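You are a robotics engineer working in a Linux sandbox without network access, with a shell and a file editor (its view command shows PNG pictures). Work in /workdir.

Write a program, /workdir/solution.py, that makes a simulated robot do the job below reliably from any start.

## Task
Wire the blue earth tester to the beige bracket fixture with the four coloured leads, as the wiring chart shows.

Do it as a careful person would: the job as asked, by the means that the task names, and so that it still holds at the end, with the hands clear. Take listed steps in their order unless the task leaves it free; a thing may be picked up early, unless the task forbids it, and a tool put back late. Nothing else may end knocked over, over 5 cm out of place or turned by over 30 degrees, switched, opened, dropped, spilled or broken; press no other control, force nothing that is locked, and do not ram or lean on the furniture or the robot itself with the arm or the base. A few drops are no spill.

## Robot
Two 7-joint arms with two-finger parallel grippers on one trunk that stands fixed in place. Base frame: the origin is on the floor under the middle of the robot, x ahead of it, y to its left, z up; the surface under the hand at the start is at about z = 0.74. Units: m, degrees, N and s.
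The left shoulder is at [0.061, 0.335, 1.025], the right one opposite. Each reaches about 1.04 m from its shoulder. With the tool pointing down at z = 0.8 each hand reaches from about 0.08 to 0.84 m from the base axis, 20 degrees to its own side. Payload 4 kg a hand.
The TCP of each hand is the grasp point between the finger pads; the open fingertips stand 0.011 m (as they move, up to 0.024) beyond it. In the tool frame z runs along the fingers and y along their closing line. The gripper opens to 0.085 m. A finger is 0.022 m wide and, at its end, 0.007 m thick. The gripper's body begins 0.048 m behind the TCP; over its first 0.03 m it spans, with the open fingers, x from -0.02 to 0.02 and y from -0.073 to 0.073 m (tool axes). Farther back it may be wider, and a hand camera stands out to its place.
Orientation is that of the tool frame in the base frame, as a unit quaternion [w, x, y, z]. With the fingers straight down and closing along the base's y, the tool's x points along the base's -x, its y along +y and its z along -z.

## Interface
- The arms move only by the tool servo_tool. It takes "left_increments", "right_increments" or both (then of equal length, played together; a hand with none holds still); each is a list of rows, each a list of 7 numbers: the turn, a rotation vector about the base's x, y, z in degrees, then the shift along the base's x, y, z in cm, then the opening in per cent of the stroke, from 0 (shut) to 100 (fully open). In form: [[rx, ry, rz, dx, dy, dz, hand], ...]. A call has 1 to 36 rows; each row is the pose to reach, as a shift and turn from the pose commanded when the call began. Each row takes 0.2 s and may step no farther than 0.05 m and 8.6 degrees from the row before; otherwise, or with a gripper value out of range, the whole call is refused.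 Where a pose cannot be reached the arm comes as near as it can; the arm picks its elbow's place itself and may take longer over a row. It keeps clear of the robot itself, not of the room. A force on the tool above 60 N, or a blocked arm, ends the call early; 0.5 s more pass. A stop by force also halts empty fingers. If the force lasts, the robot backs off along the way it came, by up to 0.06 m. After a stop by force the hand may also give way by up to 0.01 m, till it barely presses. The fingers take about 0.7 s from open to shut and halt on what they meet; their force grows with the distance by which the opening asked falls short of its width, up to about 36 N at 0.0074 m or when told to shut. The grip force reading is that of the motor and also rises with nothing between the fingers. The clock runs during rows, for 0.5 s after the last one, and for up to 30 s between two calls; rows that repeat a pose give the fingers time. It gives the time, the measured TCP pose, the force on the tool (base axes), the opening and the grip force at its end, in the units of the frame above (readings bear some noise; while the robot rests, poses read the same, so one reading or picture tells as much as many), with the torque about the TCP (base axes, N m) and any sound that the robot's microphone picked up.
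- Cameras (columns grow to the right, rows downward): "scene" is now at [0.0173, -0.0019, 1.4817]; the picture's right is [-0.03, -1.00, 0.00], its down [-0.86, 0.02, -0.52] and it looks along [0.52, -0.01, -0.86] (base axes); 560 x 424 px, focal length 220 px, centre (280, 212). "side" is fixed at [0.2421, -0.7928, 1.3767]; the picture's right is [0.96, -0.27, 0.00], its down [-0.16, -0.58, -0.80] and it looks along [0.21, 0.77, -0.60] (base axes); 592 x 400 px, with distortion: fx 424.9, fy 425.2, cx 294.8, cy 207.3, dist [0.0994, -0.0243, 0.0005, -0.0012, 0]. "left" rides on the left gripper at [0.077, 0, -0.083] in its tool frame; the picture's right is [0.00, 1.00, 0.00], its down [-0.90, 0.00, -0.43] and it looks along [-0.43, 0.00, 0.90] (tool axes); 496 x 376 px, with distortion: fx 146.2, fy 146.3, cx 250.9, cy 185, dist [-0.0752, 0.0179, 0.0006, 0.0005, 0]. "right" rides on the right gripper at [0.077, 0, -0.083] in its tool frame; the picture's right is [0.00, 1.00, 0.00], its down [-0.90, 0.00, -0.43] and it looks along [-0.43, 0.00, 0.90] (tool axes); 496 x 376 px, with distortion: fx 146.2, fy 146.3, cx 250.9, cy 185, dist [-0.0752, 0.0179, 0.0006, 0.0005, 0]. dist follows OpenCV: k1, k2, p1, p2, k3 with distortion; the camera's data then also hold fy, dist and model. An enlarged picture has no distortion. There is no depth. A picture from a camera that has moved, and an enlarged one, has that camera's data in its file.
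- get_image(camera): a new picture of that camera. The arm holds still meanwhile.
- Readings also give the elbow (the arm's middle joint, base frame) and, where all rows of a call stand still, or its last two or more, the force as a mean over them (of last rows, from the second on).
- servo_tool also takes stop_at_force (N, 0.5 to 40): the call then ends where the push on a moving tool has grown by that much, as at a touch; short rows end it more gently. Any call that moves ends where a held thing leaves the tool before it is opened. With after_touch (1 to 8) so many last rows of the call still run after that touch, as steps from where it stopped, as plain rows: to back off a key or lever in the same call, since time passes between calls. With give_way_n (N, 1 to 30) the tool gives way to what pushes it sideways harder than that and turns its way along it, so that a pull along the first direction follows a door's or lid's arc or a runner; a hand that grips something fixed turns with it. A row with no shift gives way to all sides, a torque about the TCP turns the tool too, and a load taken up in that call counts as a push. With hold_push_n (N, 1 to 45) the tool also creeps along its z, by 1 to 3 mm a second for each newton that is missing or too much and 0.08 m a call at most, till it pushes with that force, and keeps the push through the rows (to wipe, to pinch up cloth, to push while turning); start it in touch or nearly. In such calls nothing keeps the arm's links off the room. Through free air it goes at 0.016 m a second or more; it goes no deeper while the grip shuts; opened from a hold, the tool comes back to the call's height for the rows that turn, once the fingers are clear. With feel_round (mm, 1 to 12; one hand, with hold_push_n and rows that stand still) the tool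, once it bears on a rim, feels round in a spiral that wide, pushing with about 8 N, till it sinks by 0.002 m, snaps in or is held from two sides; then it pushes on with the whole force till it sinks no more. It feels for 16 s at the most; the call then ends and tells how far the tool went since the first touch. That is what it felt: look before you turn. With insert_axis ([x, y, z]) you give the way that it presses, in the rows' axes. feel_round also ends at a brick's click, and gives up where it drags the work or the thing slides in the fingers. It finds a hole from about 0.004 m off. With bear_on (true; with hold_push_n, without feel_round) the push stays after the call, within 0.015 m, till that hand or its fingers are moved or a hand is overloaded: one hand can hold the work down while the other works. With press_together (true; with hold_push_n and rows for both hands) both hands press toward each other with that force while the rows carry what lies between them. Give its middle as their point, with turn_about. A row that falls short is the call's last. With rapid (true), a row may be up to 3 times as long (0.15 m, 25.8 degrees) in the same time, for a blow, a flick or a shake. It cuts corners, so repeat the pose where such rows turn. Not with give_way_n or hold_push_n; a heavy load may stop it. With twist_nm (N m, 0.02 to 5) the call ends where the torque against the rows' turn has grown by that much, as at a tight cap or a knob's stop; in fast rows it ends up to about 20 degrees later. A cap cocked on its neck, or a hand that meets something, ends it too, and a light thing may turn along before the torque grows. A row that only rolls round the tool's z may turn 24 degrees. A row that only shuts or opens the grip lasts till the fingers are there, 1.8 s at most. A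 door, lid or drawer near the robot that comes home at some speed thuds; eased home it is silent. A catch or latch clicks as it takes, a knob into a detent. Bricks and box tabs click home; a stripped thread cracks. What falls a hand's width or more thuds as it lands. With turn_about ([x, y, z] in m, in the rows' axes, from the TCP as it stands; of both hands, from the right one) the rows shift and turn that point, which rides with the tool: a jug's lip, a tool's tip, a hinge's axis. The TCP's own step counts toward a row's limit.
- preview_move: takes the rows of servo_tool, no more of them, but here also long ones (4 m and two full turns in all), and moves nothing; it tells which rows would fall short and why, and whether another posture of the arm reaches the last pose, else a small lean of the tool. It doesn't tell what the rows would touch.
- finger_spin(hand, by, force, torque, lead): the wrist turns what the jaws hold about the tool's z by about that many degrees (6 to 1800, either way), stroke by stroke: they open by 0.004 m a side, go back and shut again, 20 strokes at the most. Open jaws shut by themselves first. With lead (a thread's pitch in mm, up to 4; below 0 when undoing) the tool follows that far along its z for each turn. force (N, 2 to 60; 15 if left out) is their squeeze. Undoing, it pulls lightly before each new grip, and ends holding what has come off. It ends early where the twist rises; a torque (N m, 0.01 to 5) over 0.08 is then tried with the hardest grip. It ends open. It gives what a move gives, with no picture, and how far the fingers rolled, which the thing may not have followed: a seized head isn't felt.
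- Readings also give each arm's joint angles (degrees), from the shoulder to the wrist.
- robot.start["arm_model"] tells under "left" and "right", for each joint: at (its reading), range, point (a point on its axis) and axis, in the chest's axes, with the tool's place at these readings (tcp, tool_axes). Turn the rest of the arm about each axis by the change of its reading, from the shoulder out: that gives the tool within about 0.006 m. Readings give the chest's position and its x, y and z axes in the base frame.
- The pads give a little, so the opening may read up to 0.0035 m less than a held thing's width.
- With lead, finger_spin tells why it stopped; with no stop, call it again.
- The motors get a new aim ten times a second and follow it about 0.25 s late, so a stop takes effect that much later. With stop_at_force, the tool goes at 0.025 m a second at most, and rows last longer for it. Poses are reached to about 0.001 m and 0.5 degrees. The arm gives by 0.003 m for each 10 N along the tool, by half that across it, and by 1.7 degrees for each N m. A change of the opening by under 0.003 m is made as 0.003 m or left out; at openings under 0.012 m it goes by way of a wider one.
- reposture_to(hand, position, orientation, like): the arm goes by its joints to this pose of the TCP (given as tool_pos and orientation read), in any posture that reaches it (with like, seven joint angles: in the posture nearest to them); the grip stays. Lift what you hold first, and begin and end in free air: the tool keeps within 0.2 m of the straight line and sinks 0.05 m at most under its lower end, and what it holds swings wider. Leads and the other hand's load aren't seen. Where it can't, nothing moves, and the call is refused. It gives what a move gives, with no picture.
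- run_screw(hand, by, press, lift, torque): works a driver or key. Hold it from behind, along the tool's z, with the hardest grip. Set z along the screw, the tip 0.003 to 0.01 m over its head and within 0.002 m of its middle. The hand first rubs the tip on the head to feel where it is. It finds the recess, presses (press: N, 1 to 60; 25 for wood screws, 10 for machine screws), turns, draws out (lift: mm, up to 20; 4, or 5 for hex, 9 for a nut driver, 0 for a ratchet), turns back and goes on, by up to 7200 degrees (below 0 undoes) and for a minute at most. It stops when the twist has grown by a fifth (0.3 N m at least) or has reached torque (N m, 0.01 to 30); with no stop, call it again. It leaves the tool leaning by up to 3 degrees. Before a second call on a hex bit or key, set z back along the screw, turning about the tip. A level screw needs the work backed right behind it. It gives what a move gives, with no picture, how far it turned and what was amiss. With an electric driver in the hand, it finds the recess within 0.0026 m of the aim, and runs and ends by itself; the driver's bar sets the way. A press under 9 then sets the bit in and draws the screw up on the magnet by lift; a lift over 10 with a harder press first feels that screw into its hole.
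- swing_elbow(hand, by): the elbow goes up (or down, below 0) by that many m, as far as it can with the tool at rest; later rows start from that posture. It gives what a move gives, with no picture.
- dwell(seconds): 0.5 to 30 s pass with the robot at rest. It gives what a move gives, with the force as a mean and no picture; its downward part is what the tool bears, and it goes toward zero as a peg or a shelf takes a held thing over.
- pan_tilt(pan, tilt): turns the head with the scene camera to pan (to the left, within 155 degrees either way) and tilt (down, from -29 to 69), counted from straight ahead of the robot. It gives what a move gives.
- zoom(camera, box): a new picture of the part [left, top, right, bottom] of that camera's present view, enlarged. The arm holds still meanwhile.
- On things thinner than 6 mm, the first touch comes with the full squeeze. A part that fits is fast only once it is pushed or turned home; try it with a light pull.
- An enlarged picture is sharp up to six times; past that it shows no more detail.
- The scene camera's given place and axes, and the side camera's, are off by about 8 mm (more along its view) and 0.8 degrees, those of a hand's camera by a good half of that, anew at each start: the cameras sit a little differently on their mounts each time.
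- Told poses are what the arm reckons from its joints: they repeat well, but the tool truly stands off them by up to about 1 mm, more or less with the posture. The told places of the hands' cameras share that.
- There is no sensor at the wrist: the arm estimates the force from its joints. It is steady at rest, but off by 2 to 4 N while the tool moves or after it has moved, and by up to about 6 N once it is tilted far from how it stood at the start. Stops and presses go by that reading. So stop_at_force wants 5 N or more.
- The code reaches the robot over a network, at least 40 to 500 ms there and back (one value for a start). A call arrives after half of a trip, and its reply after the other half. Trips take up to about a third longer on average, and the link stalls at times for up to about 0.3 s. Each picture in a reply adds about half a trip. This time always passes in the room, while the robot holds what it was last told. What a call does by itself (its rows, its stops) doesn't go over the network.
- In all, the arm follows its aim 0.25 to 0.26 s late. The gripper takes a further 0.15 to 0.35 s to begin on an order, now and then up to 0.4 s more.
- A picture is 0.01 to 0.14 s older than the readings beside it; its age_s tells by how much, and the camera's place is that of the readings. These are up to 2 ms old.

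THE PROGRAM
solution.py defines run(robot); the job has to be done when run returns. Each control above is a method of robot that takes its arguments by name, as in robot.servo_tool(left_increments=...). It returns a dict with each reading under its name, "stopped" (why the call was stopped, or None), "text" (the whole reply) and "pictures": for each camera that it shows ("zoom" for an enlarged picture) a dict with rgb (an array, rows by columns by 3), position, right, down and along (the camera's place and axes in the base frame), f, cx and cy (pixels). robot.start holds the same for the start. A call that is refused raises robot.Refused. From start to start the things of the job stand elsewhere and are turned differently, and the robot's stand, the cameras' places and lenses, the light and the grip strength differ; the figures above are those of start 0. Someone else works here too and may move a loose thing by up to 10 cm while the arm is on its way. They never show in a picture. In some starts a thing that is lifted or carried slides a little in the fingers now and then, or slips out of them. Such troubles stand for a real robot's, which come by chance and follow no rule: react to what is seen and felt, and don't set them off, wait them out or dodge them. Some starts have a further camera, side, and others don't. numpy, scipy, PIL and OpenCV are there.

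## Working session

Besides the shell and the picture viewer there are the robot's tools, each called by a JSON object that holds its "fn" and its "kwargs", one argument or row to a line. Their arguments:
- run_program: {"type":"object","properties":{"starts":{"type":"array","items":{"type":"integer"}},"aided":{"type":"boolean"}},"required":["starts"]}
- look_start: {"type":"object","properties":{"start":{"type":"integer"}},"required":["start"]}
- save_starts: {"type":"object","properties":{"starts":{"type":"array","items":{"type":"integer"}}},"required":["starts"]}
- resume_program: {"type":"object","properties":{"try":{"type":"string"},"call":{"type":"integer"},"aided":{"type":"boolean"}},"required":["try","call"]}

Start 0 reads:
t: 0.0
left_tool_pos: [0.4431, 0.1199, 1.0658]
left_orientation: [-0.003, 0.0, 1.0, -0.001]
left_ft_force: [0.0, 0.0, 0.0]
left_ft_torque: [0.0, 0.0, 0.0]
left_width: 0.0852
left_gripper_force: 0.0
left_joint angles: [5.9, 20.9, -33.2, 80.7, 11.2, 81.9, 141.1]
left_elbow: [0.207, 0.3211, 1.4191]
right_tool_pos: [0.4654, -0.2807, 1.0948]
right_orientation: [0.001, 0.001, 1.0, 0.001]
right_ft_force: [0.0, 0.0, 0.0]
right_ft_torque: [0.0, 0.0, 0.0]
right_width: 0.0852
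right_gripper_force: 0.1
right_joint angles: [-39.1, 29.6, -76.6, 80.9, 28.7, 91.3, 145.1]
right_elbow: [0.211, -0.466, 1.394]
chest position: [-0.0001, 0.0, 1.0248]
chest axes: [[1.0, -0.0002, 0.0], [0.0002, 1.0, 0.0], [0.0, 0.0, 1.0]]
head pan, tilt: [-1.5, 58.9]
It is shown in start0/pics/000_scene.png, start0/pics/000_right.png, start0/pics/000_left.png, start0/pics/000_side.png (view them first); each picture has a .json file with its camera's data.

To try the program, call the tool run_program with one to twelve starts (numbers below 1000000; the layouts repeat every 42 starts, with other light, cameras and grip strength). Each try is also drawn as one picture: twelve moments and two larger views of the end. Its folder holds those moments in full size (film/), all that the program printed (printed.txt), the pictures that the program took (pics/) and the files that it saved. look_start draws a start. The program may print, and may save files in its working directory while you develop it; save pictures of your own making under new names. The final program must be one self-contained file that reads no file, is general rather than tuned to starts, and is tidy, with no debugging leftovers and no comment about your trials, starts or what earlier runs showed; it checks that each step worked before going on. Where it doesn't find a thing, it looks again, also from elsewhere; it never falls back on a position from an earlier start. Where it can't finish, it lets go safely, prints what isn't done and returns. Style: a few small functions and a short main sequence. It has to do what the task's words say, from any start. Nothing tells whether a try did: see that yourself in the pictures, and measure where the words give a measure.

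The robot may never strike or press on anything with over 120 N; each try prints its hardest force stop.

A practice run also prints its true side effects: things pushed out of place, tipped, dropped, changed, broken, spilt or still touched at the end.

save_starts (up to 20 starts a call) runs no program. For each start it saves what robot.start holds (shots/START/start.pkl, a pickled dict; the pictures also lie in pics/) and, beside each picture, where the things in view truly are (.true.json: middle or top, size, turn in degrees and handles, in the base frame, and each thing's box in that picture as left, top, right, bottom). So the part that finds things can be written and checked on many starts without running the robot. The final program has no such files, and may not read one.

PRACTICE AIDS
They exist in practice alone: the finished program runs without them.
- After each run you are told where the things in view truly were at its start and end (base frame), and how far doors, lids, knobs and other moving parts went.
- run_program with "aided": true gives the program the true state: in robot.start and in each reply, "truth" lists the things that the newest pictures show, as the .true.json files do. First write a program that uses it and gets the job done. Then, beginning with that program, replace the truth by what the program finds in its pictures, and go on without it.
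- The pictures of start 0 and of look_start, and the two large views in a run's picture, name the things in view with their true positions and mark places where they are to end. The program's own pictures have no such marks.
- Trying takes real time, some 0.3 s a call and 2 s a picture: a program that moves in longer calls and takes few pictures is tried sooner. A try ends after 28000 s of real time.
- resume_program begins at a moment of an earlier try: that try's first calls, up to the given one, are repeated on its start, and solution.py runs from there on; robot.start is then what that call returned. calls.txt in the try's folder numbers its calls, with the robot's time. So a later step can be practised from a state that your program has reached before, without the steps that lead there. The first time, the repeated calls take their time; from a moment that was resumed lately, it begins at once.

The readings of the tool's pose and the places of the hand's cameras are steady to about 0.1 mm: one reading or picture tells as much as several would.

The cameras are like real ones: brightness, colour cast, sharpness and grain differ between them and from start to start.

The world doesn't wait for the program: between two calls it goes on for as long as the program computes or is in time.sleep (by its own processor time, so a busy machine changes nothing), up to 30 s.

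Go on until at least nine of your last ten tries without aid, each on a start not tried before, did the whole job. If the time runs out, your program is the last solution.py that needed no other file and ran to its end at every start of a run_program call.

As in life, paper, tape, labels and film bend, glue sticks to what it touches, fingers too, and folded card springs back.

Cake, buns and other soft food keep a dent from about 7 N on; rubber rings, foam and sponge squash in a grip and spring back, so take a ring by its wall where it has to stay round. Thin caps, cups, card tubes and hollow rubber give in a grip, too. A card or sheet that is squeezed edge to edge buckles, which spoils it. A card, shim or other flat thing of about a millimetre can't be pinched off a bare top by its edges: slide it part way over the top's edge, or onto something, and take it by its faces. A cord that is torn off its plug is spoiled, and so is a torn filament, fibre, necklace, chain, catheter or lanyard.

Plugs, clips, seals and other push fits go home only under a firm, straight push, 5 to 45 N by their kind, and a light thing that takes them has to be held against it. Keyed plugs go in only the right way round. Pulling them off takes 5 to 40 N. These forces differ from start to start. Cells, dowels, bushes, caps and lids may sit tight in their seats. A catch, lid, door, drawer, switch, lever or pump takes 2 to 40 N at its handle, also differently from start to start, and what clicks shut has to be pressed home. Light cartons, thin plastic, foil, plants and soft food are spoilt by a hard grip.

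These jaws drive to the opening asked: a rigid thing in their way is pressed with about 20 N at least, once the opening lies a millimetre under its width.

```bash
cd /workdir; ls -laR . | head -60; for f in start0/pics/*.json; do echo $f; cat $f; echo; done; nproc; free -g; python3 -c "import cv2, scipy, numpy; print(cv2.__version__, scipy.__version__, numpy.__version__)"
```

```text
.:
total 16
drwxr-xr-x  4 agent agent 4096 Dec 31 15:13 .
drwxr-xr-x 22 root  root  4096 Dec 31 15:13 ..
drwxr-xr-x  2 agent agent 4096 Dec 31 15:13 pics
drwxr-xr-x  3 agent agent 4096 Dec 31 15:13 start0

./pics:
total 8
drwxr-xr-x 2 agent agent 4096 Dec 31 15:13 .
drwxr-xr-x 4 agent agent 4096 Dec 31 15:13 ..

./start0:
total 12
drwxr-xr-x 3 agent agent 4096 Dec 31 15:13 .
drwxr-xr-x 4 agent agent 4096 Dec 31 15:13 ..
drwxr-xr-x 2 agent agent 4096 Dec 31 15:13 pics

./start0/pics:
total 1220
drwxr-xr-x 2 agent agent   4096 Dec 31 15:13 .
drwxr-xr-x 3 agent agent   4096 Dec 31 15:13 ..
-rw-r--r-- 1 agent agent    275 Jan  1  1970 000_left.json
-rw-r--r-- 1 agent agent 303769 Jan  1  1970 000_left.png
-rw-r--r-- 1 agent agent    276 Jan  1  1970 000_right.json
-rw-r--r-- 1 agent agent 278372 Jan  1  1970 000_right.png
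-rw-r--r-- 1 agent agent    200 Jan  1  1970 000_scene.json
-rw-r--r-- 1 agent agent 339652 Jan  1  1970 000_scene.png
-rw-r--r-- 1 agent agent    277 Jan  1  1970 000_side.json
-rw-r--r-- 1 agent agent 297394 Jan  1  1970 000_side.png
start0/pics/000_left.json
{"position": [0.3662, 0.1211, 1.1483], "right": [-0.0008, 1.0, -0.0024], "down": [0.9045, 0.0018, 0.4264], "along": [0.4264, -0.0018, -0.9045], "f": 146.2, "cx": 250.9, "cy": 185.0, "fy": 146.3, "dist": [-0.0752, 0.0179, 0.0006, 0.0005, 0], "model": "radial", "age_s": 0.027}
start0/pics/000_right.json
{"position": [0.3881, -0.2805, 1.1776], "right": [-0.0004, 1.0, -0.0005], "down": [0.9021, 0.0006, 0.4317], "along": [0.4317, -0.0003, -0.9021], "f": 146.2, "cx": 250.9, "cy": 185.0, "fy": 146.3, "dist": [-0.0752, 0.0179, 0.0006, 0.0005, 0], "model": "radial", "age_s": 0.036}
start0/pics/000_scene.json
{"position": [0.0173, -0.0019, 1.4817], "right": [-0.0265, -0.9996, 0.0], "down": [-0.8559, 0.0227, -0.5167], "along": [0.5165, -0.0137, -0.8562], "f": 220.4, "cx": 280.0, "cy": 212.0, "age_s": 0.019}
start0/pics/000_side.json
{"position": [0.2421, -0.7928, 1.3767], "right": [0.9636, -0.2672, 0.0], "down": [-0.1616, -0.5829, -0.7963], "along": [0.2128, 0.7674, -0.6049], "f": 424.9, "cx": 294.8, "cy": 207.3, "fy": 425.2, "dist": [0.0994, -0.0243, 0.0005, -0.0012, 0], "model": "radial", "age_s": 0.07}
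2
               total        used        free      shared  buff/cache   available
Mem:               3           0           3           0           0           3
Swap:              0           0           0
4.12.0 1.16.1 2.3.5
```

View /workdir/start0/pics/000_scene.png

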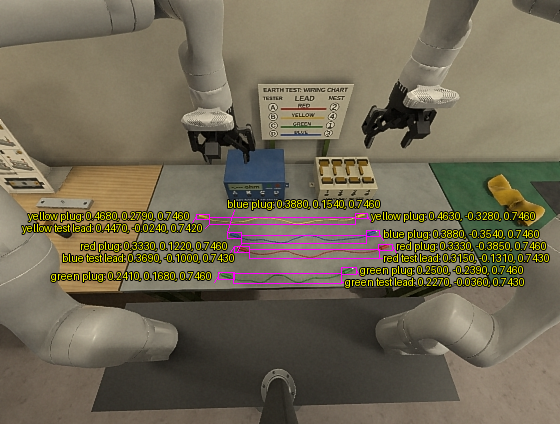

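View /workdir/start0/pics/000_right.png

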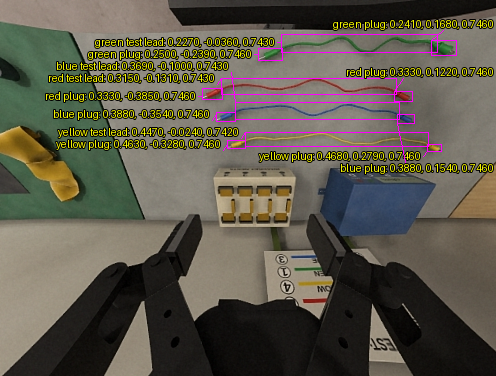

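View /workdir/start0/pics/000_left.png

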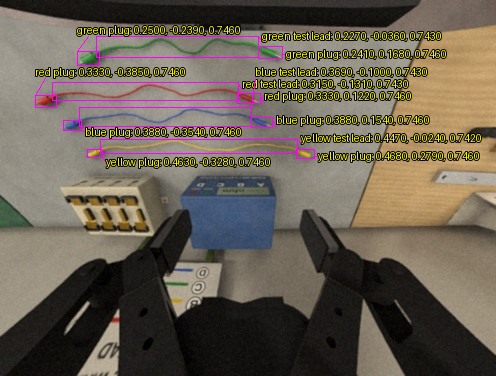

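View /workdir/start0/pics/000_side.png

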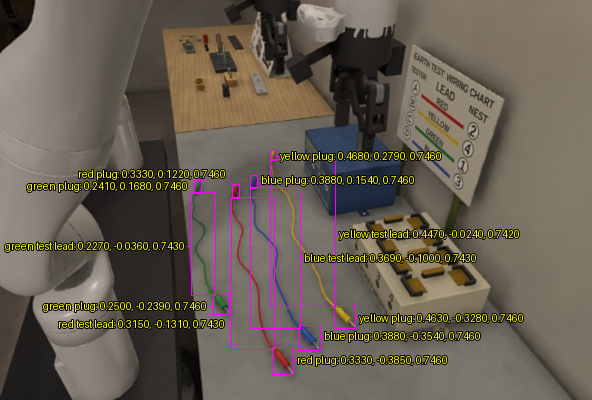

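{"fn": "save_starts", "kwargs": {
  "starts": [0,1,2,3,4,5,6,7,8,9,10,11,12,13,14,15,16,17,18,19]
}}

```text
shots/0: start.pkl, pics/000_scene.true.json, pics/000_right.true.json, pics/000_left.true.json, pics/000_side.true.json
shots/1: start.pkl, pics/000_scene.true.json, pics/000_right.true.json, pics/000_left.true.json, pics/000_side.true.json
shots/2: start.pkl, pics/000_scene.true.json, pics/000_right.true.json, pics/000_left.true.json, pics/000_side.true.json
shots/3: start.pkl, pics/000_scene.true.json, pics/000_right.true.json, pics/000_left.true.json, pics/000_side.true.json
shots/4: start.pkl, pics/000_scene.true.json, pics/000_right.true.json, pics/000_left.true.json, pics/000_side.true.json
shots/5: start.pkl, pics/000_scene.true.json, pics/000_right.true.json, pics/000_left.true.json, pics/000_side.true.json
shots/6: start.pkl, pics/000_scene.true.json, pics/000_right.true.json, pics/000_left.true.json, pics/000_side.true.json
shots/7: start.pkl, pics/000_scene.true.json, pics/000_right.true.json, pics/000_left.true.json, pics/000_side.true.json
shots/8: start.pkl, pics/000_scene.true.json, pics/000_right.true.json, pics/000_left.true.json, pics/000_side.true.json
shots/9: start.pkl, pics/000_scene.true.json, pics/000_right.true.json, pics/000_left.true.json, pics/000_side.true.json
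shots/10: start.pkl, pics/000_scene.true.json, pics/000_right.true.json, pics/000_left.true.json, pics/000_side.true.json
shots/11: start.pkl, pics/000_scene.true.json, pics/000_right.true.json, pics/000_left.true.json, pics/000_side.true.json
shots/12: start.pkl, pics/000_scene.true.json, pics/000_right.true.json, pics/000_left.true.json, pics/000_side.true.json
shots/13: start.pkl, pics/000_scene.true.json, pics/000_right.true.json, pics/000_left.true.json, pics/000_side.true.json
shots/14: start.pkl, pics/000_scene.true.json, pics/000_right.true.json, pics/000_left.true.json, pics/000_side.true.json
shots/15: start.pkl, pics/000_scene.true.json, pics/000_right.true.json, pics/000_left.true.json, pics/000_side.true.json
shots/16: start.pkl, pics/000_scene.true.json, pics/000_right.true.json, pics/000_left.true.json, pics/000_side.true.json
shots/17: start.pkl, pics/000_scene.true.json, pics/000_right.true.json, pics/000_left.true.json, pics/000_side.true.json
shots/18: start.pkl, pics/000_scene.true.json, pics/000_right.true.json, pics/000_left.true.json, pics/000_side.true.json
shots/19: start.pkl, pics/000_scene.true.json, pics/000_right.true.json, pics/000_left.true.json, pics/000_side.true.json
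```

{"fn": "save_starts", "kwargs": {
  "starts": [20,21,22,23,24,25,26,27,28,29,30,31,32,33,34,35,36,37,38,39]
}}

```text
shots/20: start.pkl, pics/000_scene.true.json, pics/000_right.true.json, pics/000_left.true.json, pics/000_side.true.json
shots/21: start.pkl, pics/000_scene.true.json, pics/000_right.true.json, pics/000_left.true.json, pics/000_side.true.json
shots/22: start.pkl, pics/000_scene.true.json, pics/000_right.true.json, pics/000_left.true.json, pics/000_side.true.json
shots/23: start.pkl, pics/000_scene.true.json, pics/000_right.true.json, pics/000_left.true.json, pics/000_side.true.json
shots/24: start.pkl, pics/000_scene.true.json, pics/000_right.true.json, pics/000_left.true.json, pics/000_side.true.json
shots/25: start.pkl, pics/000_scene.true.json, pics/000_right.true.json, pics/000_left.true.json, pics/000_side.true.json
shots/26: start.pkl, pics/000_scene.true.json, pics/000_right.true.json, pics/000_left.true.json, pics/000_side.true.json
shots/27: start.pkl, pics/000_scene.true.json, pics/000_right.true.json, pics/000_left.true.json, pics/000_side.true.json
shots/28: start.pkl, pics/000_scene.true.json, pics/000_right.true.json, pics/000_left.true.json, pics/000_side.true.json
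shots/29: start.pkl, pics/000_scene.true.json, pics/000_right.true.json, pics/000_left.true.json, pics/000_side.true.json
shots/30: start.pkl, pics/000_scene.true.json, pics/000_right.true.json, pics/000_left.true.json, pics/000_side.true.json
shots/31: start.pkl, pics/000_scene.true.json, pics/000_right.true.json, pics/000_left.true.json, pics/000_side.true.json
shots/32: start.pkl, pics/000_scene.true.json, pics/000_right.true.json, pics/000_left.true.json, pics/000_side.true.json
shots/33: start.pkl, pics/000_scene.true.json, pics/000_right.true.json, pics/000_left.true.json, pics/000_side.true.json
shots/34: start.pkl, pics/000_scene.true.json, pics/000_right.true.json, pics/000_left.true.json, pics/000_side.true.json
shots/35: start.pkl, pics/000_scene.true.json, pics/000_right.true.json, pics/000_left.true.json, pics/000_side.true.json
shots/36: start.pkl, pics/000_scene.true.json, pics/000_right.true.json, pics/000_left.true.json, pics/000_side.true.json
shots/37: start.pkl, pics/000_scene.true.json, pics/000_right.true.json, pics/000_left.true.json, pics/000_side.true.json
shots/38: start.pkl, pics/000_scene.true.json, pics/000_right.true.json, pics/000_left.true.json, pics/000_side.true.json
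shots/39: start.pkl, pics/000_scene.true.json, pics/000_right.true.json, pics/000_left.true.json, pics/000_side.true.json
```

```bash
cd /workdir; ls shots/0 shots/0/pics; cat shots/0/pics/000_scene.true.json; python3 -c "
import pickle
s=pickle.load(open('shots/0/start.pkl','rb'))
for k,v in s.items():
    if k=='pictures':
        for c,p in v.items(): print(c,{a:(b if a!='rgb' else b.shape) for a,b in p.items()})
    else: print(k,repr(v))
"
```

```text
shots/0:
pics
start.pkl

shots/0/pics:
000_left.json
000_left.png
000_left.true.json
000_right.json
000_right.png
000_right.true.json
000_scene.json
000_scene.png
000_scene.true.json
000_side.json
000_side.png
000_side.true.json
{"time_s": 0.0, "things": [{"name": "red test lead", "centre": [0.315, -0.131, 0.743], "corners": [[0.324, -0.361, 0.746], [0.324, 0.098, 0.746], [0.324, 0.098, 0.746], [0.324, -0.361, 0.746]], "top_z": 0.746, "box": [249, 249, 379, 258]}, {"name": "red plug", "centre": [0.333, 0.122, 0.746], "size": [0.013, 0.013, 0.056], "yaw": -20.0, "tilt": 90, "foot_top_z": [0.74, 0.753], "box": [234, 246, 249, 252]}, {"name": "red plug", "centre": [0.333, -0.385, 0.746], "size": [0.013, 0.013, 0.056], "yaw": -160.0, "tilt": 90, "foot_top_z": [0.74, 0.753], "box": [378, 244, 392, 250]}, {"name": "yellow test lead", "centre": [0.447, -0.024, 0.742], "corners": [[0.455, -0.304, 0.746], [0.459, 0.255, 0.746], [0.459, 0.255, 0.746], [0.455, -0.304, 0.746]], "top_z": 0.746, "box": [209, 217, 355, 224]}, {"name": "yellow plug", "centre": [0.468, 0.279, 0.746], "size": [0.013, 0.013, 0.056], "yaw": -20.0, "tilt": 90, "foot_top_z": [0.74, 0.753], "box": [196, 214, 209, 219]}, {"name": "yellow plug", "centre": [0.463, -0.328, 0.746], "size": [0.013, 0.013, 0.056], "yaw": -160.0, "tilt": 90, "foot_top_z": [0.74, 0.753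], "box": [355, 213, 367, 218]}, {"name": "green test lead", "centre": [0.227, -0.036, 0.743], "corners": [[0.241, -0.215, 0.746], [0.233, 0.143, 0.746], [0.233, 0.143, 0.746], [0.241, -0.215, 0.746]], "top_z": 0.746, "box": [233, 273, 341, 283]}, {"name": "green plug", "centre": [0.241, 0.168, 0.746], "size": [0.013, 0.013, 0.056], "yaw": -19.0, "tilt": 90, "foot_top_z": [0.74, 0.753], "box": [218, 272, 234, 279]}, {"name": "green plug", "centre": [0.25, -0.239, 0.746], "size": [0.013, 0.013, 0.056], "yaw": -159.0, "tilt": 90, "foot_top_z": [0.74, 0.753], "box": [341, 267, 356, 274]}, {"name": "blue test lead", "centre": [0.369, -0.1, 0.743], "corners": [[0.379, -0.329, 0.746], [0.379, 0.129, 0.746], [0.379, 0.129, 0.746], [0.379, -0.329, 0.746]], "top_z": 0.746, "box": [241, 235, 366, 243]}, {"name": "blue plug", "centre": [0.388, 0.154, 0.746], "size": [0.013, 0.013, 0.056], "yaw": -20.0, "tilt": 90, "foot_top_z": [0.74, 0.753], "box": [227, 232, 241, 238]}, {"name": "blue plug", "centre": [0.388, -0.354, 0.746], "size": [0.013, 0.013, 0.056], "yaw": -160.0, "tilt": 90, "foot_top_z": [0.74, 0.753], "box": [366, 230, 379, 236]}]}stopped None
text 't: 0.0\nleft_tool_pos: [0.4431, 0.1199, 1.0658]\nleft_orientation: [-0.003, 0.0, 1.0, -0.001]\nleft_ft_force: [0.0, 0.0, 0.0]\nleft_ft_torque: [0.0, 0.0, 0.0]\nleft_width: 0.0852\nleft_gripper_force: 0.0\nleft_joint angles: [5.9, 20.9, -33.2, 80.7, 11.2, 81.9, 141.1]\nleft_elbow: [0.207, 0.3211, 1.4191]\nright_tool_pos: [0.4654, -0.2807, 1.0948]\nright_orientation: [0.001, 0.001, 1.0, 0.001]\nright_ft_force: [0.0, 0.0, 0.0]\nright_ft_torque: [0.0, 0.0, 0.0]\nright_width: 0.0852\nright_gripper_force: 0.1\nright_joint angles: [-39.1, 29.6, -76.6, 80.9, 28.7, 91.3, 145.1]\nright_elbow: [0.211, -0.466, 1.394]\nchest position: [-0.0001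, 0.0, 1.0248]\nchest axes: [[1.0, -0.0002, 0.0], [0.0002, 1.0, 0.0], [0.0, 0.0, 1.0]]\nhead pan, tilt: [-1.5, 58.9]'
t 0.0
left_tool_pos [0.4431, 0.1199, 1.0658]
left_orientation [-0.003, 0.0, 1.0, -0.001]
left_ft_force [0.0, 0.0, 0.0]
left_ft_torque [0.0, 0.0, 0.0]
left_width 0.0852
left_gripper_force 0.0
left_joint angles [5.9, 20.9, -33.2, 80.7, 11.2, 81.9, 141.1]
left_elbow [0.207, 0.3211, 1.4191]
right_tool_pos [0.4654, -0.2807, 1.0948]
right_orientation [0.001, 0.001, 1.0, 0.001]
right_ft_force [0.0, 0.0, 0.0]
right_ft_torque [0.0, 0.0, 0.0]
right_width 0.0852
right_gripper_force 0.1
right_joint angles [-39.1, 29.6, -76.6, 80.9, 28.7, 91.3, 145.1]
right_elbow [0.211, -0.466, 1.394]
chest position [-0.0001, 0.0, 1.0248]
chest axes [[1.0, -0.0002, 0.0], [0.0002, 1.0, 0.0], [0.0, 0.0, 1.0]]
head pan, tilt [-1.5, 58.9]
scene {'position': array([ 0.0173, -0.0019,  1.4817]), 'right': array([-0.0265, -0.9996,  0.    ]), 'down': array([-0.8559,  0.0227, -0.5167]), 'along': array([ 0.5165, -0.0137, -0.8562]), 'f': 220.4, 'cx': 280.0, 'cy': 212.0, 'age_s': 0.019, 'rgb': (424, 560, 3)}
right {'position': array([ 0.3881, -0.2805,  1.1776]), 'right': array([-4.e-04,  1.e+00, -5.e-04]), 'down': array([9.021e-01, 6.000e-04, 4.317e-01]), 'along': array([ 4.317e-01, -3.000e-04, -9.021e-01]), 'f': 146.2, 'cx': 250.9, 'cy': 185.0, 'fy': 146.3, 'dist': array([-0.0752,  0.0179,  0.0006,  0.0005,  0.    ]), 'model': 'radial', 'age_s': 0.036, 'rgb': (376, 496, 3)}
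left {'position': array([0.3662, 0.1211, 1.1483]), 'right': array([-8.0e-04,  1.0e+00, -2.4e-03]), 'down': array([0.9045, 0.0018, 0.4264]), 'along': array([ 0.4264, -0.0018, -0.9045]), 'f': 146.2, 'cx': 250.9, 'cy': 185.0, 'fy': 146.3, 'dist': array([-0.0752,  0.0179,  0.0006,  0.0005,  0.    ]), 'model': 'radial', 'age_s': 0.027, 'rgb': (376, 496, 3)}
side {'position': array([ 0.2421, -0.7928,  1.3767]), 'right': array([ 0.9636, -0.2672,  0.    ]), 'down': array([-0.1616, -0.5829, -0.7963]), 'along': array([ 0.2128,  0.7674, -0.6049]), 'f': 424.9, 'cx': 294.8, 'cy': 207.3, 'fy': 425.2, 'dist': array([ 0.0994, -0.0243,  0.0005, -0.0012,  0.    ]), 'model': 'radial', 'age_s': 0.07, 'rgb': (400, 592, 3)}
arm_model {'left': {'at': [5.9, 20.89, -33.16, 80.67, 11.16, 81.93, 141.09], 'range': [[-175.0, 175.0], [-126.0, 126.0], [-175.0, 175.0], [2.0, 145.0], [-175.0, 175.0], [-117.0, 117.0], [-175.0, 175.0]], 'point': [[0.06, 0.33, -0.1284], [0.0606, 0.3353, 0.0], [0.1358, 0.334, 0.1966], [0.2066, 0.3213, 0.3944], [0.3633, 0.1866, 0.3658], [0.4447, 0.1206, 0.3506], [0.4438, 0.1203, 0.1832]], 'axis': [[0.0, 0.0, -1.0], [0.1028, 0.9947, 0.0], [0.3546, -0.0366, 0.9343], [0.5944, 0.7802, -0.195], [0.7697, -0.6222, -0.1431], [0.6282, 0.778, -0.0036], [-0.0044, -0.0011, -1.0]], 'slides': [False, False, False, False, False, False, False], 'tcp': [0.4432, 0.1201, 0.0411], 'tool_axes': [[-1.0, 0.0002, 0.0044], [0.0002, 1.0, -0.0011], [-0.0044, -0.0011, -1.0]]}, 'right': {'at': [-39.06, 29.6, -76.6, 80.95, 28.73, 91.27, 145.08], 'range': [[-175.0, 175.0], [-126.0, 126.0], [-175.0, 175.0], [2.0, 145.0], [-175.0, 175.0], [-117.0, 117.0], [-175.0, 175.0]], 'point': [[0.06, -0.33, -0.1284], [0.0566, -0.3342, 0.0], [0.1333, -0.4046, 0.1829], [0.2107, -0.4655, 0.3689], [0.3784, -0.3418, 0.3769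], [0.4652, -0.2811, 0.3795], [0.4653, -0.2808, 0.212]], 'axis': [[0.0, 0.0, 1.0], [0.6301, 0.7765, 0.0], [-0.3835, 0.3112, -0.8695], [-0.5108, 0.7129, 0.4804], [-0.8201, -0.5717, -0.0238], [-0.5718, 0.8204, -0.0001], [-0.0014, -0.0009, 1.0]], 'slides': [False, False, False, False, False, False, False], 'tcp': [0.4655, -0.2807, 0.07], 'tool_axes': [[-1.0, 0.0008, -0.0014], [0.0008, 1.0, 0.0009], [0.0014, 0.0009, -1.0]]}}
```

{"fn": "save_starts", "kwargs": {
  "starts": [40,41]
}}

```text
shots/40: start.pkl, pics/000_scene.true.json, pics/000_right.true.json, pics/000_left.true.json, pics/000_side.true.json
shots/41: start.pkl, pics/000_scene.true.json, pics/000_right.true.json, pics/000_left.true.json, pics/000_side.true.json
```

```bash
cd /workdir; mkdir -p view; cat > montage.py <<'E'
import cv2,numpy as np,sys
def mont(ims,cols):
    h=max(i.shape[0] for i in ims); w=max(i.shape[1] for i in ims)
    rows=(len(ims)+cols-1)//cols
    M=np.zeros((rows*h,cols*w,3),np.uint8)
    for k,i in enumerate(ims):
        if i.ndim==2: i=cv2.cvtColor(i,cv2.COLOR_GRAY2BGR)
        M[k//cols*h:k//cols*h+i.shape[0],k%cols*w:k%cols*w+i.shape[1]]=i
    return M
E
python3 -c "
from montage import *
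for b in range(2):
  ims=[]
  for s in range(b*12,b*12+12):
    i=cv2.imread(f'shots/{s}/pics/000_scene.png')[40:330,90:480].copy()
    i=cv2.resize(i,None,fx=1.3,fy=1.3,interpolation=cv2.INTER_CUBIC)
    cv2.putText(i,str(s),(5,20),0,0.7,(0,255,255),2);ims.append(i)
  cv2.imwrite(f'view/m{b}.png',mont(ims,3))
"
```

```text
(no output)
```

View /workdir/view/m0.png

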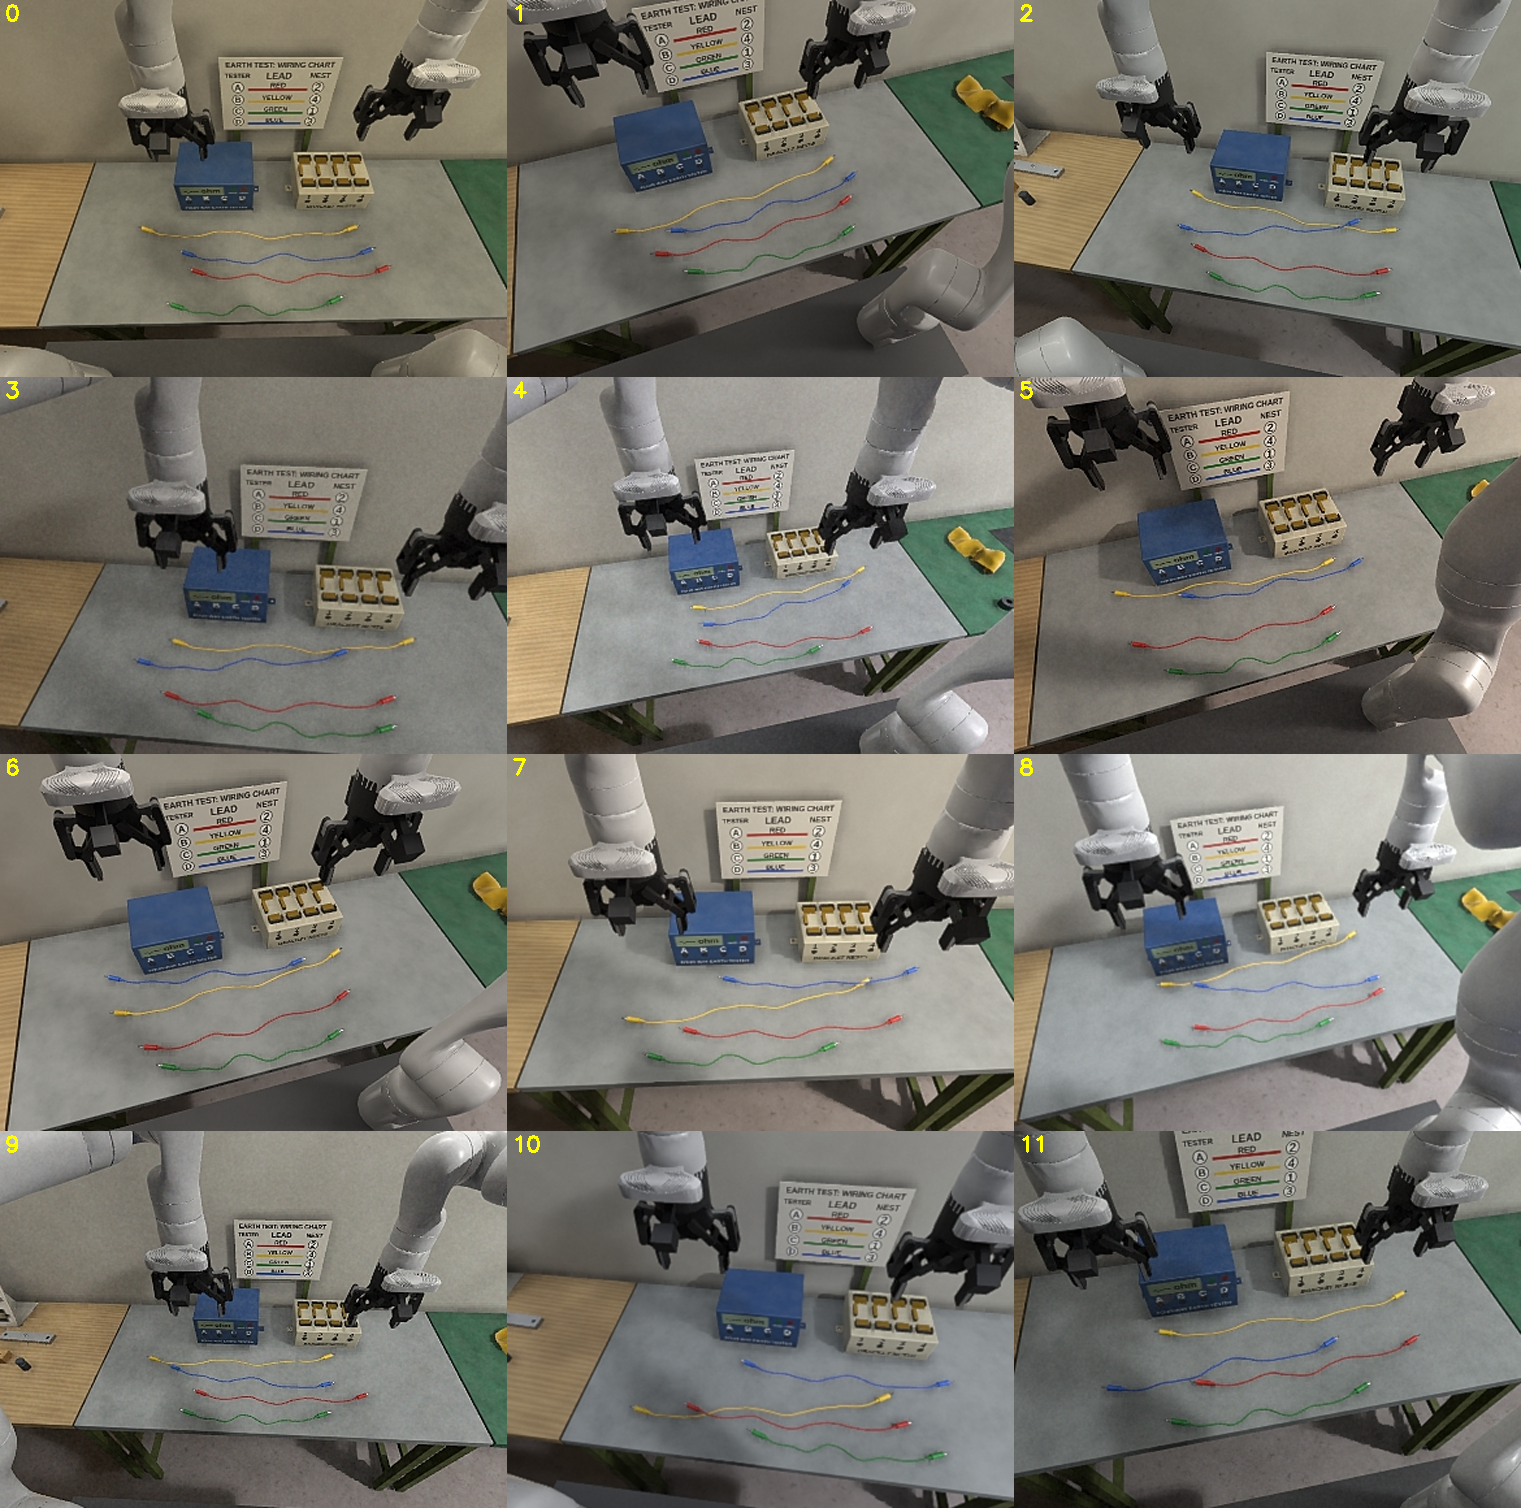

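```bash
cd /workdir; python3 -c "
from montage import *
for b in range(1,4):
  ims=[]
  for s in range(b*12,min(42,b*12+12)):
    i=cv2.imread(f'shots/{s}/pics/000_scene.png')[40:330,90:480].copy()
    i=cv2.resize(i,None,fx=1.3,fy=1.3,interpolation=cv2.INTER_CUBIC)
    cv2.putText(i,str(s),(5,20),0,0.7,(0,255,255),2);ims.append(i)
  cv2.imwrite(f'view/m{b}.png',mont(ims,3))
"
python3 -c "
import pickle,json,numpy as np
np.set_printoptions(precision=3,suppress=True,linewidth=200)
for s in range(42):
    d=pickle.load(open(f'shots/{s}/start.pkl','rb'))
    p=d['pictures']
    T={}
    for c in p:
        for t in json.load(open(f'shots/{s}/pics/000_{c}.true.json'))['things']:
            T[(t['name'],tuple(t['centre']))]=t
    pl=[t for t in T.values() if 'plug' in t['name']]
    C=np.array([t['centre'] for t in pl])
    print(s,list(p.keys()),p['scene']['rgb'].shape,p['scene']['f'],p['left']['rgb'].shape,p['left']['f'],p['right']['f'],d['left_tool_pos'],d['right_tool_pos'],d['head pan, tilt'],d['chest position'][2],len(pl),C.min(0),C.max(0),set(tuple(t['size']) for t in pl), set(t['name'] for t in T.values())-{c+' '+k for c in ['red','green','blue','yellow'] for k in ['plug','test lead']})
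"
```

```text
0 ['scene', 'right', 'left', 'side'] (424, 560, 3) 220.4 (376, 496, 3) 146.2 146.2 [0.4431, 0.1199, 1.0658] [0.4654, -0.2807, 1.0948] [-1.5, 58.9] 1.0248 8 [ 0.241 -0.385  0.746] [0.468 0.279 0.746] {(0.013, 0.013, 0.056)} set()
1 ['scene', 'right', 'left', 'side'] (424, 560, 3) 242.6 (376, 496, 3) 146.2 146.2 [0.457, 0.0552, 1.1556] [0.4392, -0.3213, 1.0841] [-18.0, 61.4] 1.0246 8 [ 0.294 -0.455  0.746] [0.52  0.187 0.746] {(0.013, 0.013, 0.056)} set()
2 ['scene', 'right', 'left', 'side'] (424, 560, 3) 234.3 (376, 496, 3) 146.2 146.2 [0.461, 0.2884, 1.0839] [0.4369, -0.1411, 1.1238] [9.3, 55.0] 1.0247 8 [ 0.348 -0.264  0.746] [0.62  0.342 0.747] {(0.013, 0.013, 0.056)} set()
3 ['scene', 'right', 'left', 'side'] (424, 560, 3) 269.8 (376, 496, 3) 146.2 146.2 [0.4378, 0.139, 1.1322] [0.3968, -0.2321, 1.1454] [5.5, 48.5] 1.0246 8 [ 0.36  -0.361  0.746] [0.603 0.32  0.746] {(0.013, 0.013, 0.056)} set()
4 ['scene', 'right', 'left', 'side'] (424, 560, 3) 212.1 (376, 496, 3) 146.2 146.2 [0.4553, 0.0652, 1.1307] [0.3678, -0.2761, 1.1341] [-10.9, 53.7] 1.0248 8 [ 0.344 -0.533  0.746] [0.619 0.142 0.746] {(0.013, 0.013, 0.056)} set()
5 ['scene', 'right', 'left', 'side'] (424, 560, 3) 227.4 (376, 496, 3) 146.2 146.2 [0.456, 0.0585, 1.1551] [0.4501, -0.4399, 1.0774] [-15.7, 62.1] 1.0247 8 [ 0.252 -0.45   0.746] [0.537 0.236 0.746] {(0.013, 0.013, 0.056)} set()
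6 ['scene', 'right', 'left', 'side'] (424, 560, 3) 244.3 (376, 496, 3) 146.2 146.2 [0.4562, 0.057, 1.1501] [0.3633, -0.2831, 1.1449] [-15.2, 57.8] 1.0249 8 [ 0.242 -0.402  0.746] [0.544 0.216 0.746] {(0.013, 0.013, 0.056)} set()
7 ['scene', 'right', 'left', 'side'] (424, 560, 3) 272.6 (376, 496, 3) 146.2 146.2 [0.4396, 0.1372, 1.1171] [0.384, -0.2536, 1.1232] [-2.8, 51.0] 1.0249 8 [ 0.409 -0.468  0.746] [0.641 0.274 0.746] {(0.013, 0.013, 0.056)} set()
8 ['scene', 'right', 'left', 'side'] (424, 560, 3) 250.1 (376, 496, 3) 146.2 146.2 [0.4569, 0.0513, 1.1477] [0.4825, -0.401, 1.0534] [-13.7, 51.8] 1.0247 8 [ 0.413 -0.497  0.746] [0.702 0.113 0.746] {(0.013, 0.013, 0.056)} set()
9 ['scene', 'right', 'left', 'side'] (424, 560, 3) 213.6 (376, 496, 3) 146.2 146.2 [0.4392, 0.1364, 1.1245] [0.4862, -0.243, 1.0594] [3.3, 51.1] 1.0249 8 [ 0.405 -0.316  0.746] [0.639 0.376 0.746] {(0.013, 0.013, 0.056)} set()
10 ['scene', 'right', 'left', 'side'] (424, 560, 3) 249.0 (376, 496, 3) 146.2 146.2 [0.4313, 0.161, 1.1372] [0.414, -0.2005, 1.1265] [6.7, 54.9] 1.0247 8 [ 0.32  -0.415  0.746] [0.514 0.338 0.747] {(0.013, 0.013, 0.056)} set()
11 ['scene', 'right', 'left', 'side'] (424, 560, 3) 283.1 (376, 496, 3) 146.2 146.2 [0.4444, 0.1185, 1.0735] [0.4352, -0.3258, 1.0509] [-11.2, 57.1] 1.0248 8 [ 0.342 -0.503  0.746] [0.585 0.225 0.746] {(0.013, 0.013, 0.056)} set()
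12 ['scene', 'right', 'left', 'side'] (424, 560, 3) 225.3 (376, 496, 3) 146.2 146.2 [0.4534, 0.077, 1.0754] [0.3818, -0.2562, 1.1498] [-23.7, 56.5] 1.0249 8 [ 0.435 -0.535  0.746] [0.693 0.202 0.746] {(0.013, 0.013, 0.056)} set()
13 ['scene', 'right', 'left', 'side'] (424, 560, 3) 238.9 (376, 496, 3) 146.2 146.2 [0.4418, 0.1274, 1.0838] [0.4138, -0.2008, 1.1067] [-7.6, 54.2] 1.0248 8 [ 0.358 -0.5    0.746] [0.643 0.279 0.746] {(0.013, 0.013, 0.056)} set()
14 ['scene', 'right', 'left', 'side'] (424, 560, 3) 280.7 (376, 496, 3) 146.2 146.2 [0.4377, 0.1416, 1.1198] [0.398, -0.2301, 1.111] [-6.1, 51.8] 1.0247 8 [ 0.393 -0.477  0.746] [0.689 0.263 0.746] {(0.013, 0.013, 0.056)} set()
15 ['scene', 'right', 'left', 'side'] (424, 560, 3) 264.0 (376, 496, 3) 146.2 146.2 [0.448, 0.1044, 1.068] [0.4575, -0.2938, 1.0608] [-3.8, 45.2] 1.0249 8 [ 0.387 -0.45   0.746] [0.67  0.243 0.746] {(0.013, 0.013, 0.056)} set()
16 ['scene', 'right', 'left', 'side'] (424, 560, 3) 273.8 (376, 496, 3) 146.2 146.2 [0.4597, 0.0044, 1.1547] [0.4594, -0.5008, 1.0987] [-19.0, 54.8] 1.025 8 [ 0.303 -0.468  0.746] [0.52  0.196 0.746] {(0.013, 0.013, 0.056)} set()
17 ['scene', 'right', 'left', 'side'] (424, 560, 3) 283.4 (376, 496, 3) 146.2 146.2 [0.3636, 0.0964, 1.1447] [0.4565, -0.2953, 1.0728] [-17.0, 55.3] 1.025 8 [ 0.403 -0.445  0.746] [0.636 0.176 0.746] {(0.013, 0.013, 0.056)} set()
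18 ['scene', 'right', 'left', 'side'] (424, 560, 3) 215.1 (376, 496, 3) 146.2 146.2 [0.5406, 0.0543, 1.0752] [0.4956, -0.359, 1.05] [-9.9, 54.5] 1.0249 8 [ 0.333 -0.519  0.746] [0.634 0.171 0.746] {(0.013, 0.013, 0.056)} set()
19 ['scene', 'right', 'left', 'side'] (424, 560, 3) 221.4 (376, 496, 3) 146.2 146.2 [0.4542, 0.0703, 1.109] [0.4283, -0.335, 1.1059] [3.1, 57.2] 1.0248 8 [ 0.314 -0.339  0.746] [0.523 0.263 0.746] {(0.013, 0.013, 0.056)} set()
20 ['scene', 'right', 'left', 'side'] (424, 560, 3) 280.6 (376, 496, 3) 146.2 146.2 [0.3758, 0.017, 1.0547] [0.4145, -0.3511, 1.1337] [-14.8, 52.3] 1.0249 8 [ 0.401 -0.548  0.746] [0.643 0.202 0.746] {(0.013, 0.013, 0.056)} set()
21 ['scene', 'right', 'left', 'side'] (424, 560, 3) 214.3 (376, 496, 3) 146.2 146.2 [0.4523, 0.082, 1.0828] [0.4646, -0.2826, 1.1017] [-14.9, 58.8] 1.0247 8 [ 0.326 -0.455  0.746] [0.607 0.256 0.746] {(0.013, 0.013, 0.056)} set()
22 ['scene', 'right', 'left', 'side'] (424, 560, 3) 219.6 (376, 496, 3) 146.2 146.2 [0.4532, 0.0784, 1.1149] [0.4652, -0.2809, 1.0719] [1.1, 59.0] 1.0249 8 [ 0.242 -0.408  0.746] [0.52  0.276 0.746] {(0.013, 0.013, 0.056)} set()
23 ['scene', 'right', 'left', 'side'] (424, 560, 3) 268.0 (376, 496, 3) 146.2 146.2 [0.453, 0.0739, 1.0527] [0.3779, -0.2624, 1.1285] [-15.2, 52.8] 1.0249 8 [ 0.389 -0.497  0.746] [0.641 0.202 0.746] {(0.013, 0.013, 0.056)} set()
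24 ['scene', 'right', 'left', 'side'] (424, 560, 3) 216.4 (376, 496, 3) 146.2 146.2 [0.4646, 0.283, 1.0818] [0.4426, -0.1243, 1.0839] [0.9, 53.3] 1.0248 8 [ 0.339 -0.371  0.746] [0.673 0.331 0.746] {(0.013, 0.013, 0.056)} set()
25 ['scene', 'right', 'left', 'side'] (424, 560, 3) 288.5 (376, 496, 3) 146.2 146.2 [0.4097, 0.2089, 1.0971] [0.4209, -0.1853, 1.1258] [-7.0, 48.3] 1.0247 8 [ 0.445 -0.31   0.746] [0.74  0.318 0.746] {(0.013, 0.013, 0.056)} set()
26 ['scene', 'right', 'left', 'side'] (424, 560, 3) 208.6 (376, 496, 3) 146.2 146.2 [0.435, 0.15, 1.1412] [0.401, -0.226, 1.1326] [2.6, 55.1] 1.0249 8 [ 0.333 -0.398  0.746] [0.577 0.323 0.746] {(0.013, 0.013, 0.056)} set()
27 ['scene', 'right', 'left', 'side'] (424, 560, 3) 217.2 (376, 496, 3) 146.2 146.2 [0.4527, 0.0769, 1.0252] [0.4384, -0.3862, 1.1208] [-9.4, 57.2] 1.025 8 [ 0.287 -0.401  0.746] [0.543 0.271 0.746] {(0.013, 0.013, 0.056)} set()
28 ['scene', 'right', 'left', 'side'] (424, 560, 3) 289.1 (376, 496, 3) 146.2 146.2 [0.4414, 0.1281, 1.1193] [0.4672, -0.2781, 1.0732] [-15.1, 55.4] 1.0248 8 [ 0.318 -0.472  0.746] [0.541 0.193 0.747] {(0.013, 0.013, 0.056)} set()
29 ['scene', 'right', 'left', 'side'] (424, 560, 3) 287.3 (376, 496, 3) 146.2 146.2 [0.4619, 0.2874, 1.0554] [0.4442, -0.1185, 1.1168] [11.5, 51.8] 1.0248 8 [ 0.391 -0.203  0.746] [0.637 0.428 0.747] {(0.013, 0.013, 0.056)} set()
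30 ['scene', 'right', 'left', 'side'] (424, 560, 3) 290.5 (376, 496, 3) 146.2 146.2 [0.4527, 0.0809, 1.0788] [0.5257, -0.3818, 1.0542] [-23.6, 52.0] 1.0248 8 [ 0.389 -0.546  0.746] [0.639 0.079 0.747] {(0.013, 0.013, 0.056)} set()
31 ['scene', 'right', 'left', 'side'] (424, 560, 3) 214.9 (376, 496, 3) 146.2 146.2 [0.4574, 0.0456, 1.1553] [0.4784, -0.3952, 1.0785] [-15.1, 53.0] 1.0248 8 [ 0.396 -0.455  0.746] [0.637 0.155 0.75 ] {(0.013, 0.013, 0.056)} set()
32 ['scene', 'right', 'left', 'side'] (424, 560, 3) 249.1 (376, 496, 3) 146.2 146.2 [0.4594, 0.0156, 1.1547] [0.4396, -0.4469, 1.0948] [-25.6, 65.6] 1.0249 8 [ 0.255 -0.553  0.746] [0.536 0.183 0.746] {(0.013, 0.013, 0.056)} set()
33 ['scene', 'right', 'left', 'side'] (424, 560, 3) 238.7 (376, 496, 3) 146.2 146.2 [0.4193, 0.1891, 1.0997] [0.4377, -0.1413, 1.1244] [4.0, 51.8] 1.0249 8 [ 0.394 -0.371  0.746] [0.623 0.429 0.746] {(0.013, 0.013, 0.056)} set()
34 ['scene', 'right', 'left', 'side'] (424, 560, 3) 224.8 (376, 496, 3) 146.2 146.2 [0.4295, 0.1643, 1.079] [0.4058, -0.2181, 1.1517] [-12.4, 62.8] 1.0248 8 [ 0.255 -0.396  0.746] [0.49  0.349 0.747] {(0.013, 0.013, 0.056)} set()
35 ['scene', 'right', 'left', 'side'] (424, 560, 3) 279.0 (376, 496, 3) 146.2 146.2 [0.4407, 0.13, 1.0876] [0.3864, -0.2491, 1.1451] [-2.9, 52.4] 1.0249 8 [ 0.347 -0.453  0.745] [0.695 0.301 0.746] {(0.013, 0.013, 0.056)} set()
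36 ['scene', 'right', 'left', 'side'] (424, 560, 3) 222.1 (376, 496, 3) 146.2 146.2 [0.4265, 0.1729, 1.0808] [0.4485, -0.1014, 1.0601] [1.2, 56.5] 1.0249 8 [ 0.287 -0.353  0.746] [0.554 0.293 0.746] {(0.013, 0.013, 0.056)} set()
37 ['scene', 'right', 'left', 'side'] (424, 560, 3) 279.0 (376, 496, 3) 146.2 146.2 [0.4258, 0.1729, 1.1056] [0.4722, -0.2694, 1.051] [-10.0, 52.0] 1.0249 8 [ 0.336 -0.384  0.746] [0.592 0.262 0.746] {(0.013, 0.013, 0.056)} set()
38 ['scene', 'right', 'left', 'side'] (424, 560, 3) 257.7 (376, 496, 3) 146.2 146.2 [0.4119, 0.2037, 1.1378] [0.4217, -0.1837, 1.1357] [0.1, 49.8] 1.0247 8 [ 0.445 -0.401  0.746] [0.649 0.311 0.746] {(0.013, 0.013, 0.056)} set()
39 ['scene', 'right', 'left', 'side'] (424, 560, 3) 228.1 (376, 496, 3) 146.2 146.2 [0.372, 0.0572, 1.144] [0.4363, -0.3239, 1.1237] [-11.1, 64.8] 1.0247 8 [ 0.328 -0.434  0.746] [0.537 0.287 0.747] {(0.013, 0.013, 0.056)} set()
40 ['scene', 'right', 'left', 'side'] (424, 560, 3) 238.8 (376, 496, 3) 146.2 146.2 [0.459, 0.0209, 1.1555] [0.3938, -0.375, 1.1341] [-18.5, 53.2] 1.0248 8 [ 0.404 -0.509  0.746] [0.618 0.107 0.746] {(0.013, 0.013, 0.056)} set()
41 ['scene', 'right', 'left', 'side'] (424, 560, 3) 287.7 (376, 496, 3) 146.2 146.2 [0.4144, 0.1986, 1.0983] [0.4187, -0.1896, 1.1007] [-0.6, 52.7] 1.0249 8 [ 0.424 -0.36   0.746] [0.6   0.331 0.746] {(0.013, 0.013, 0.056)} set()
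```

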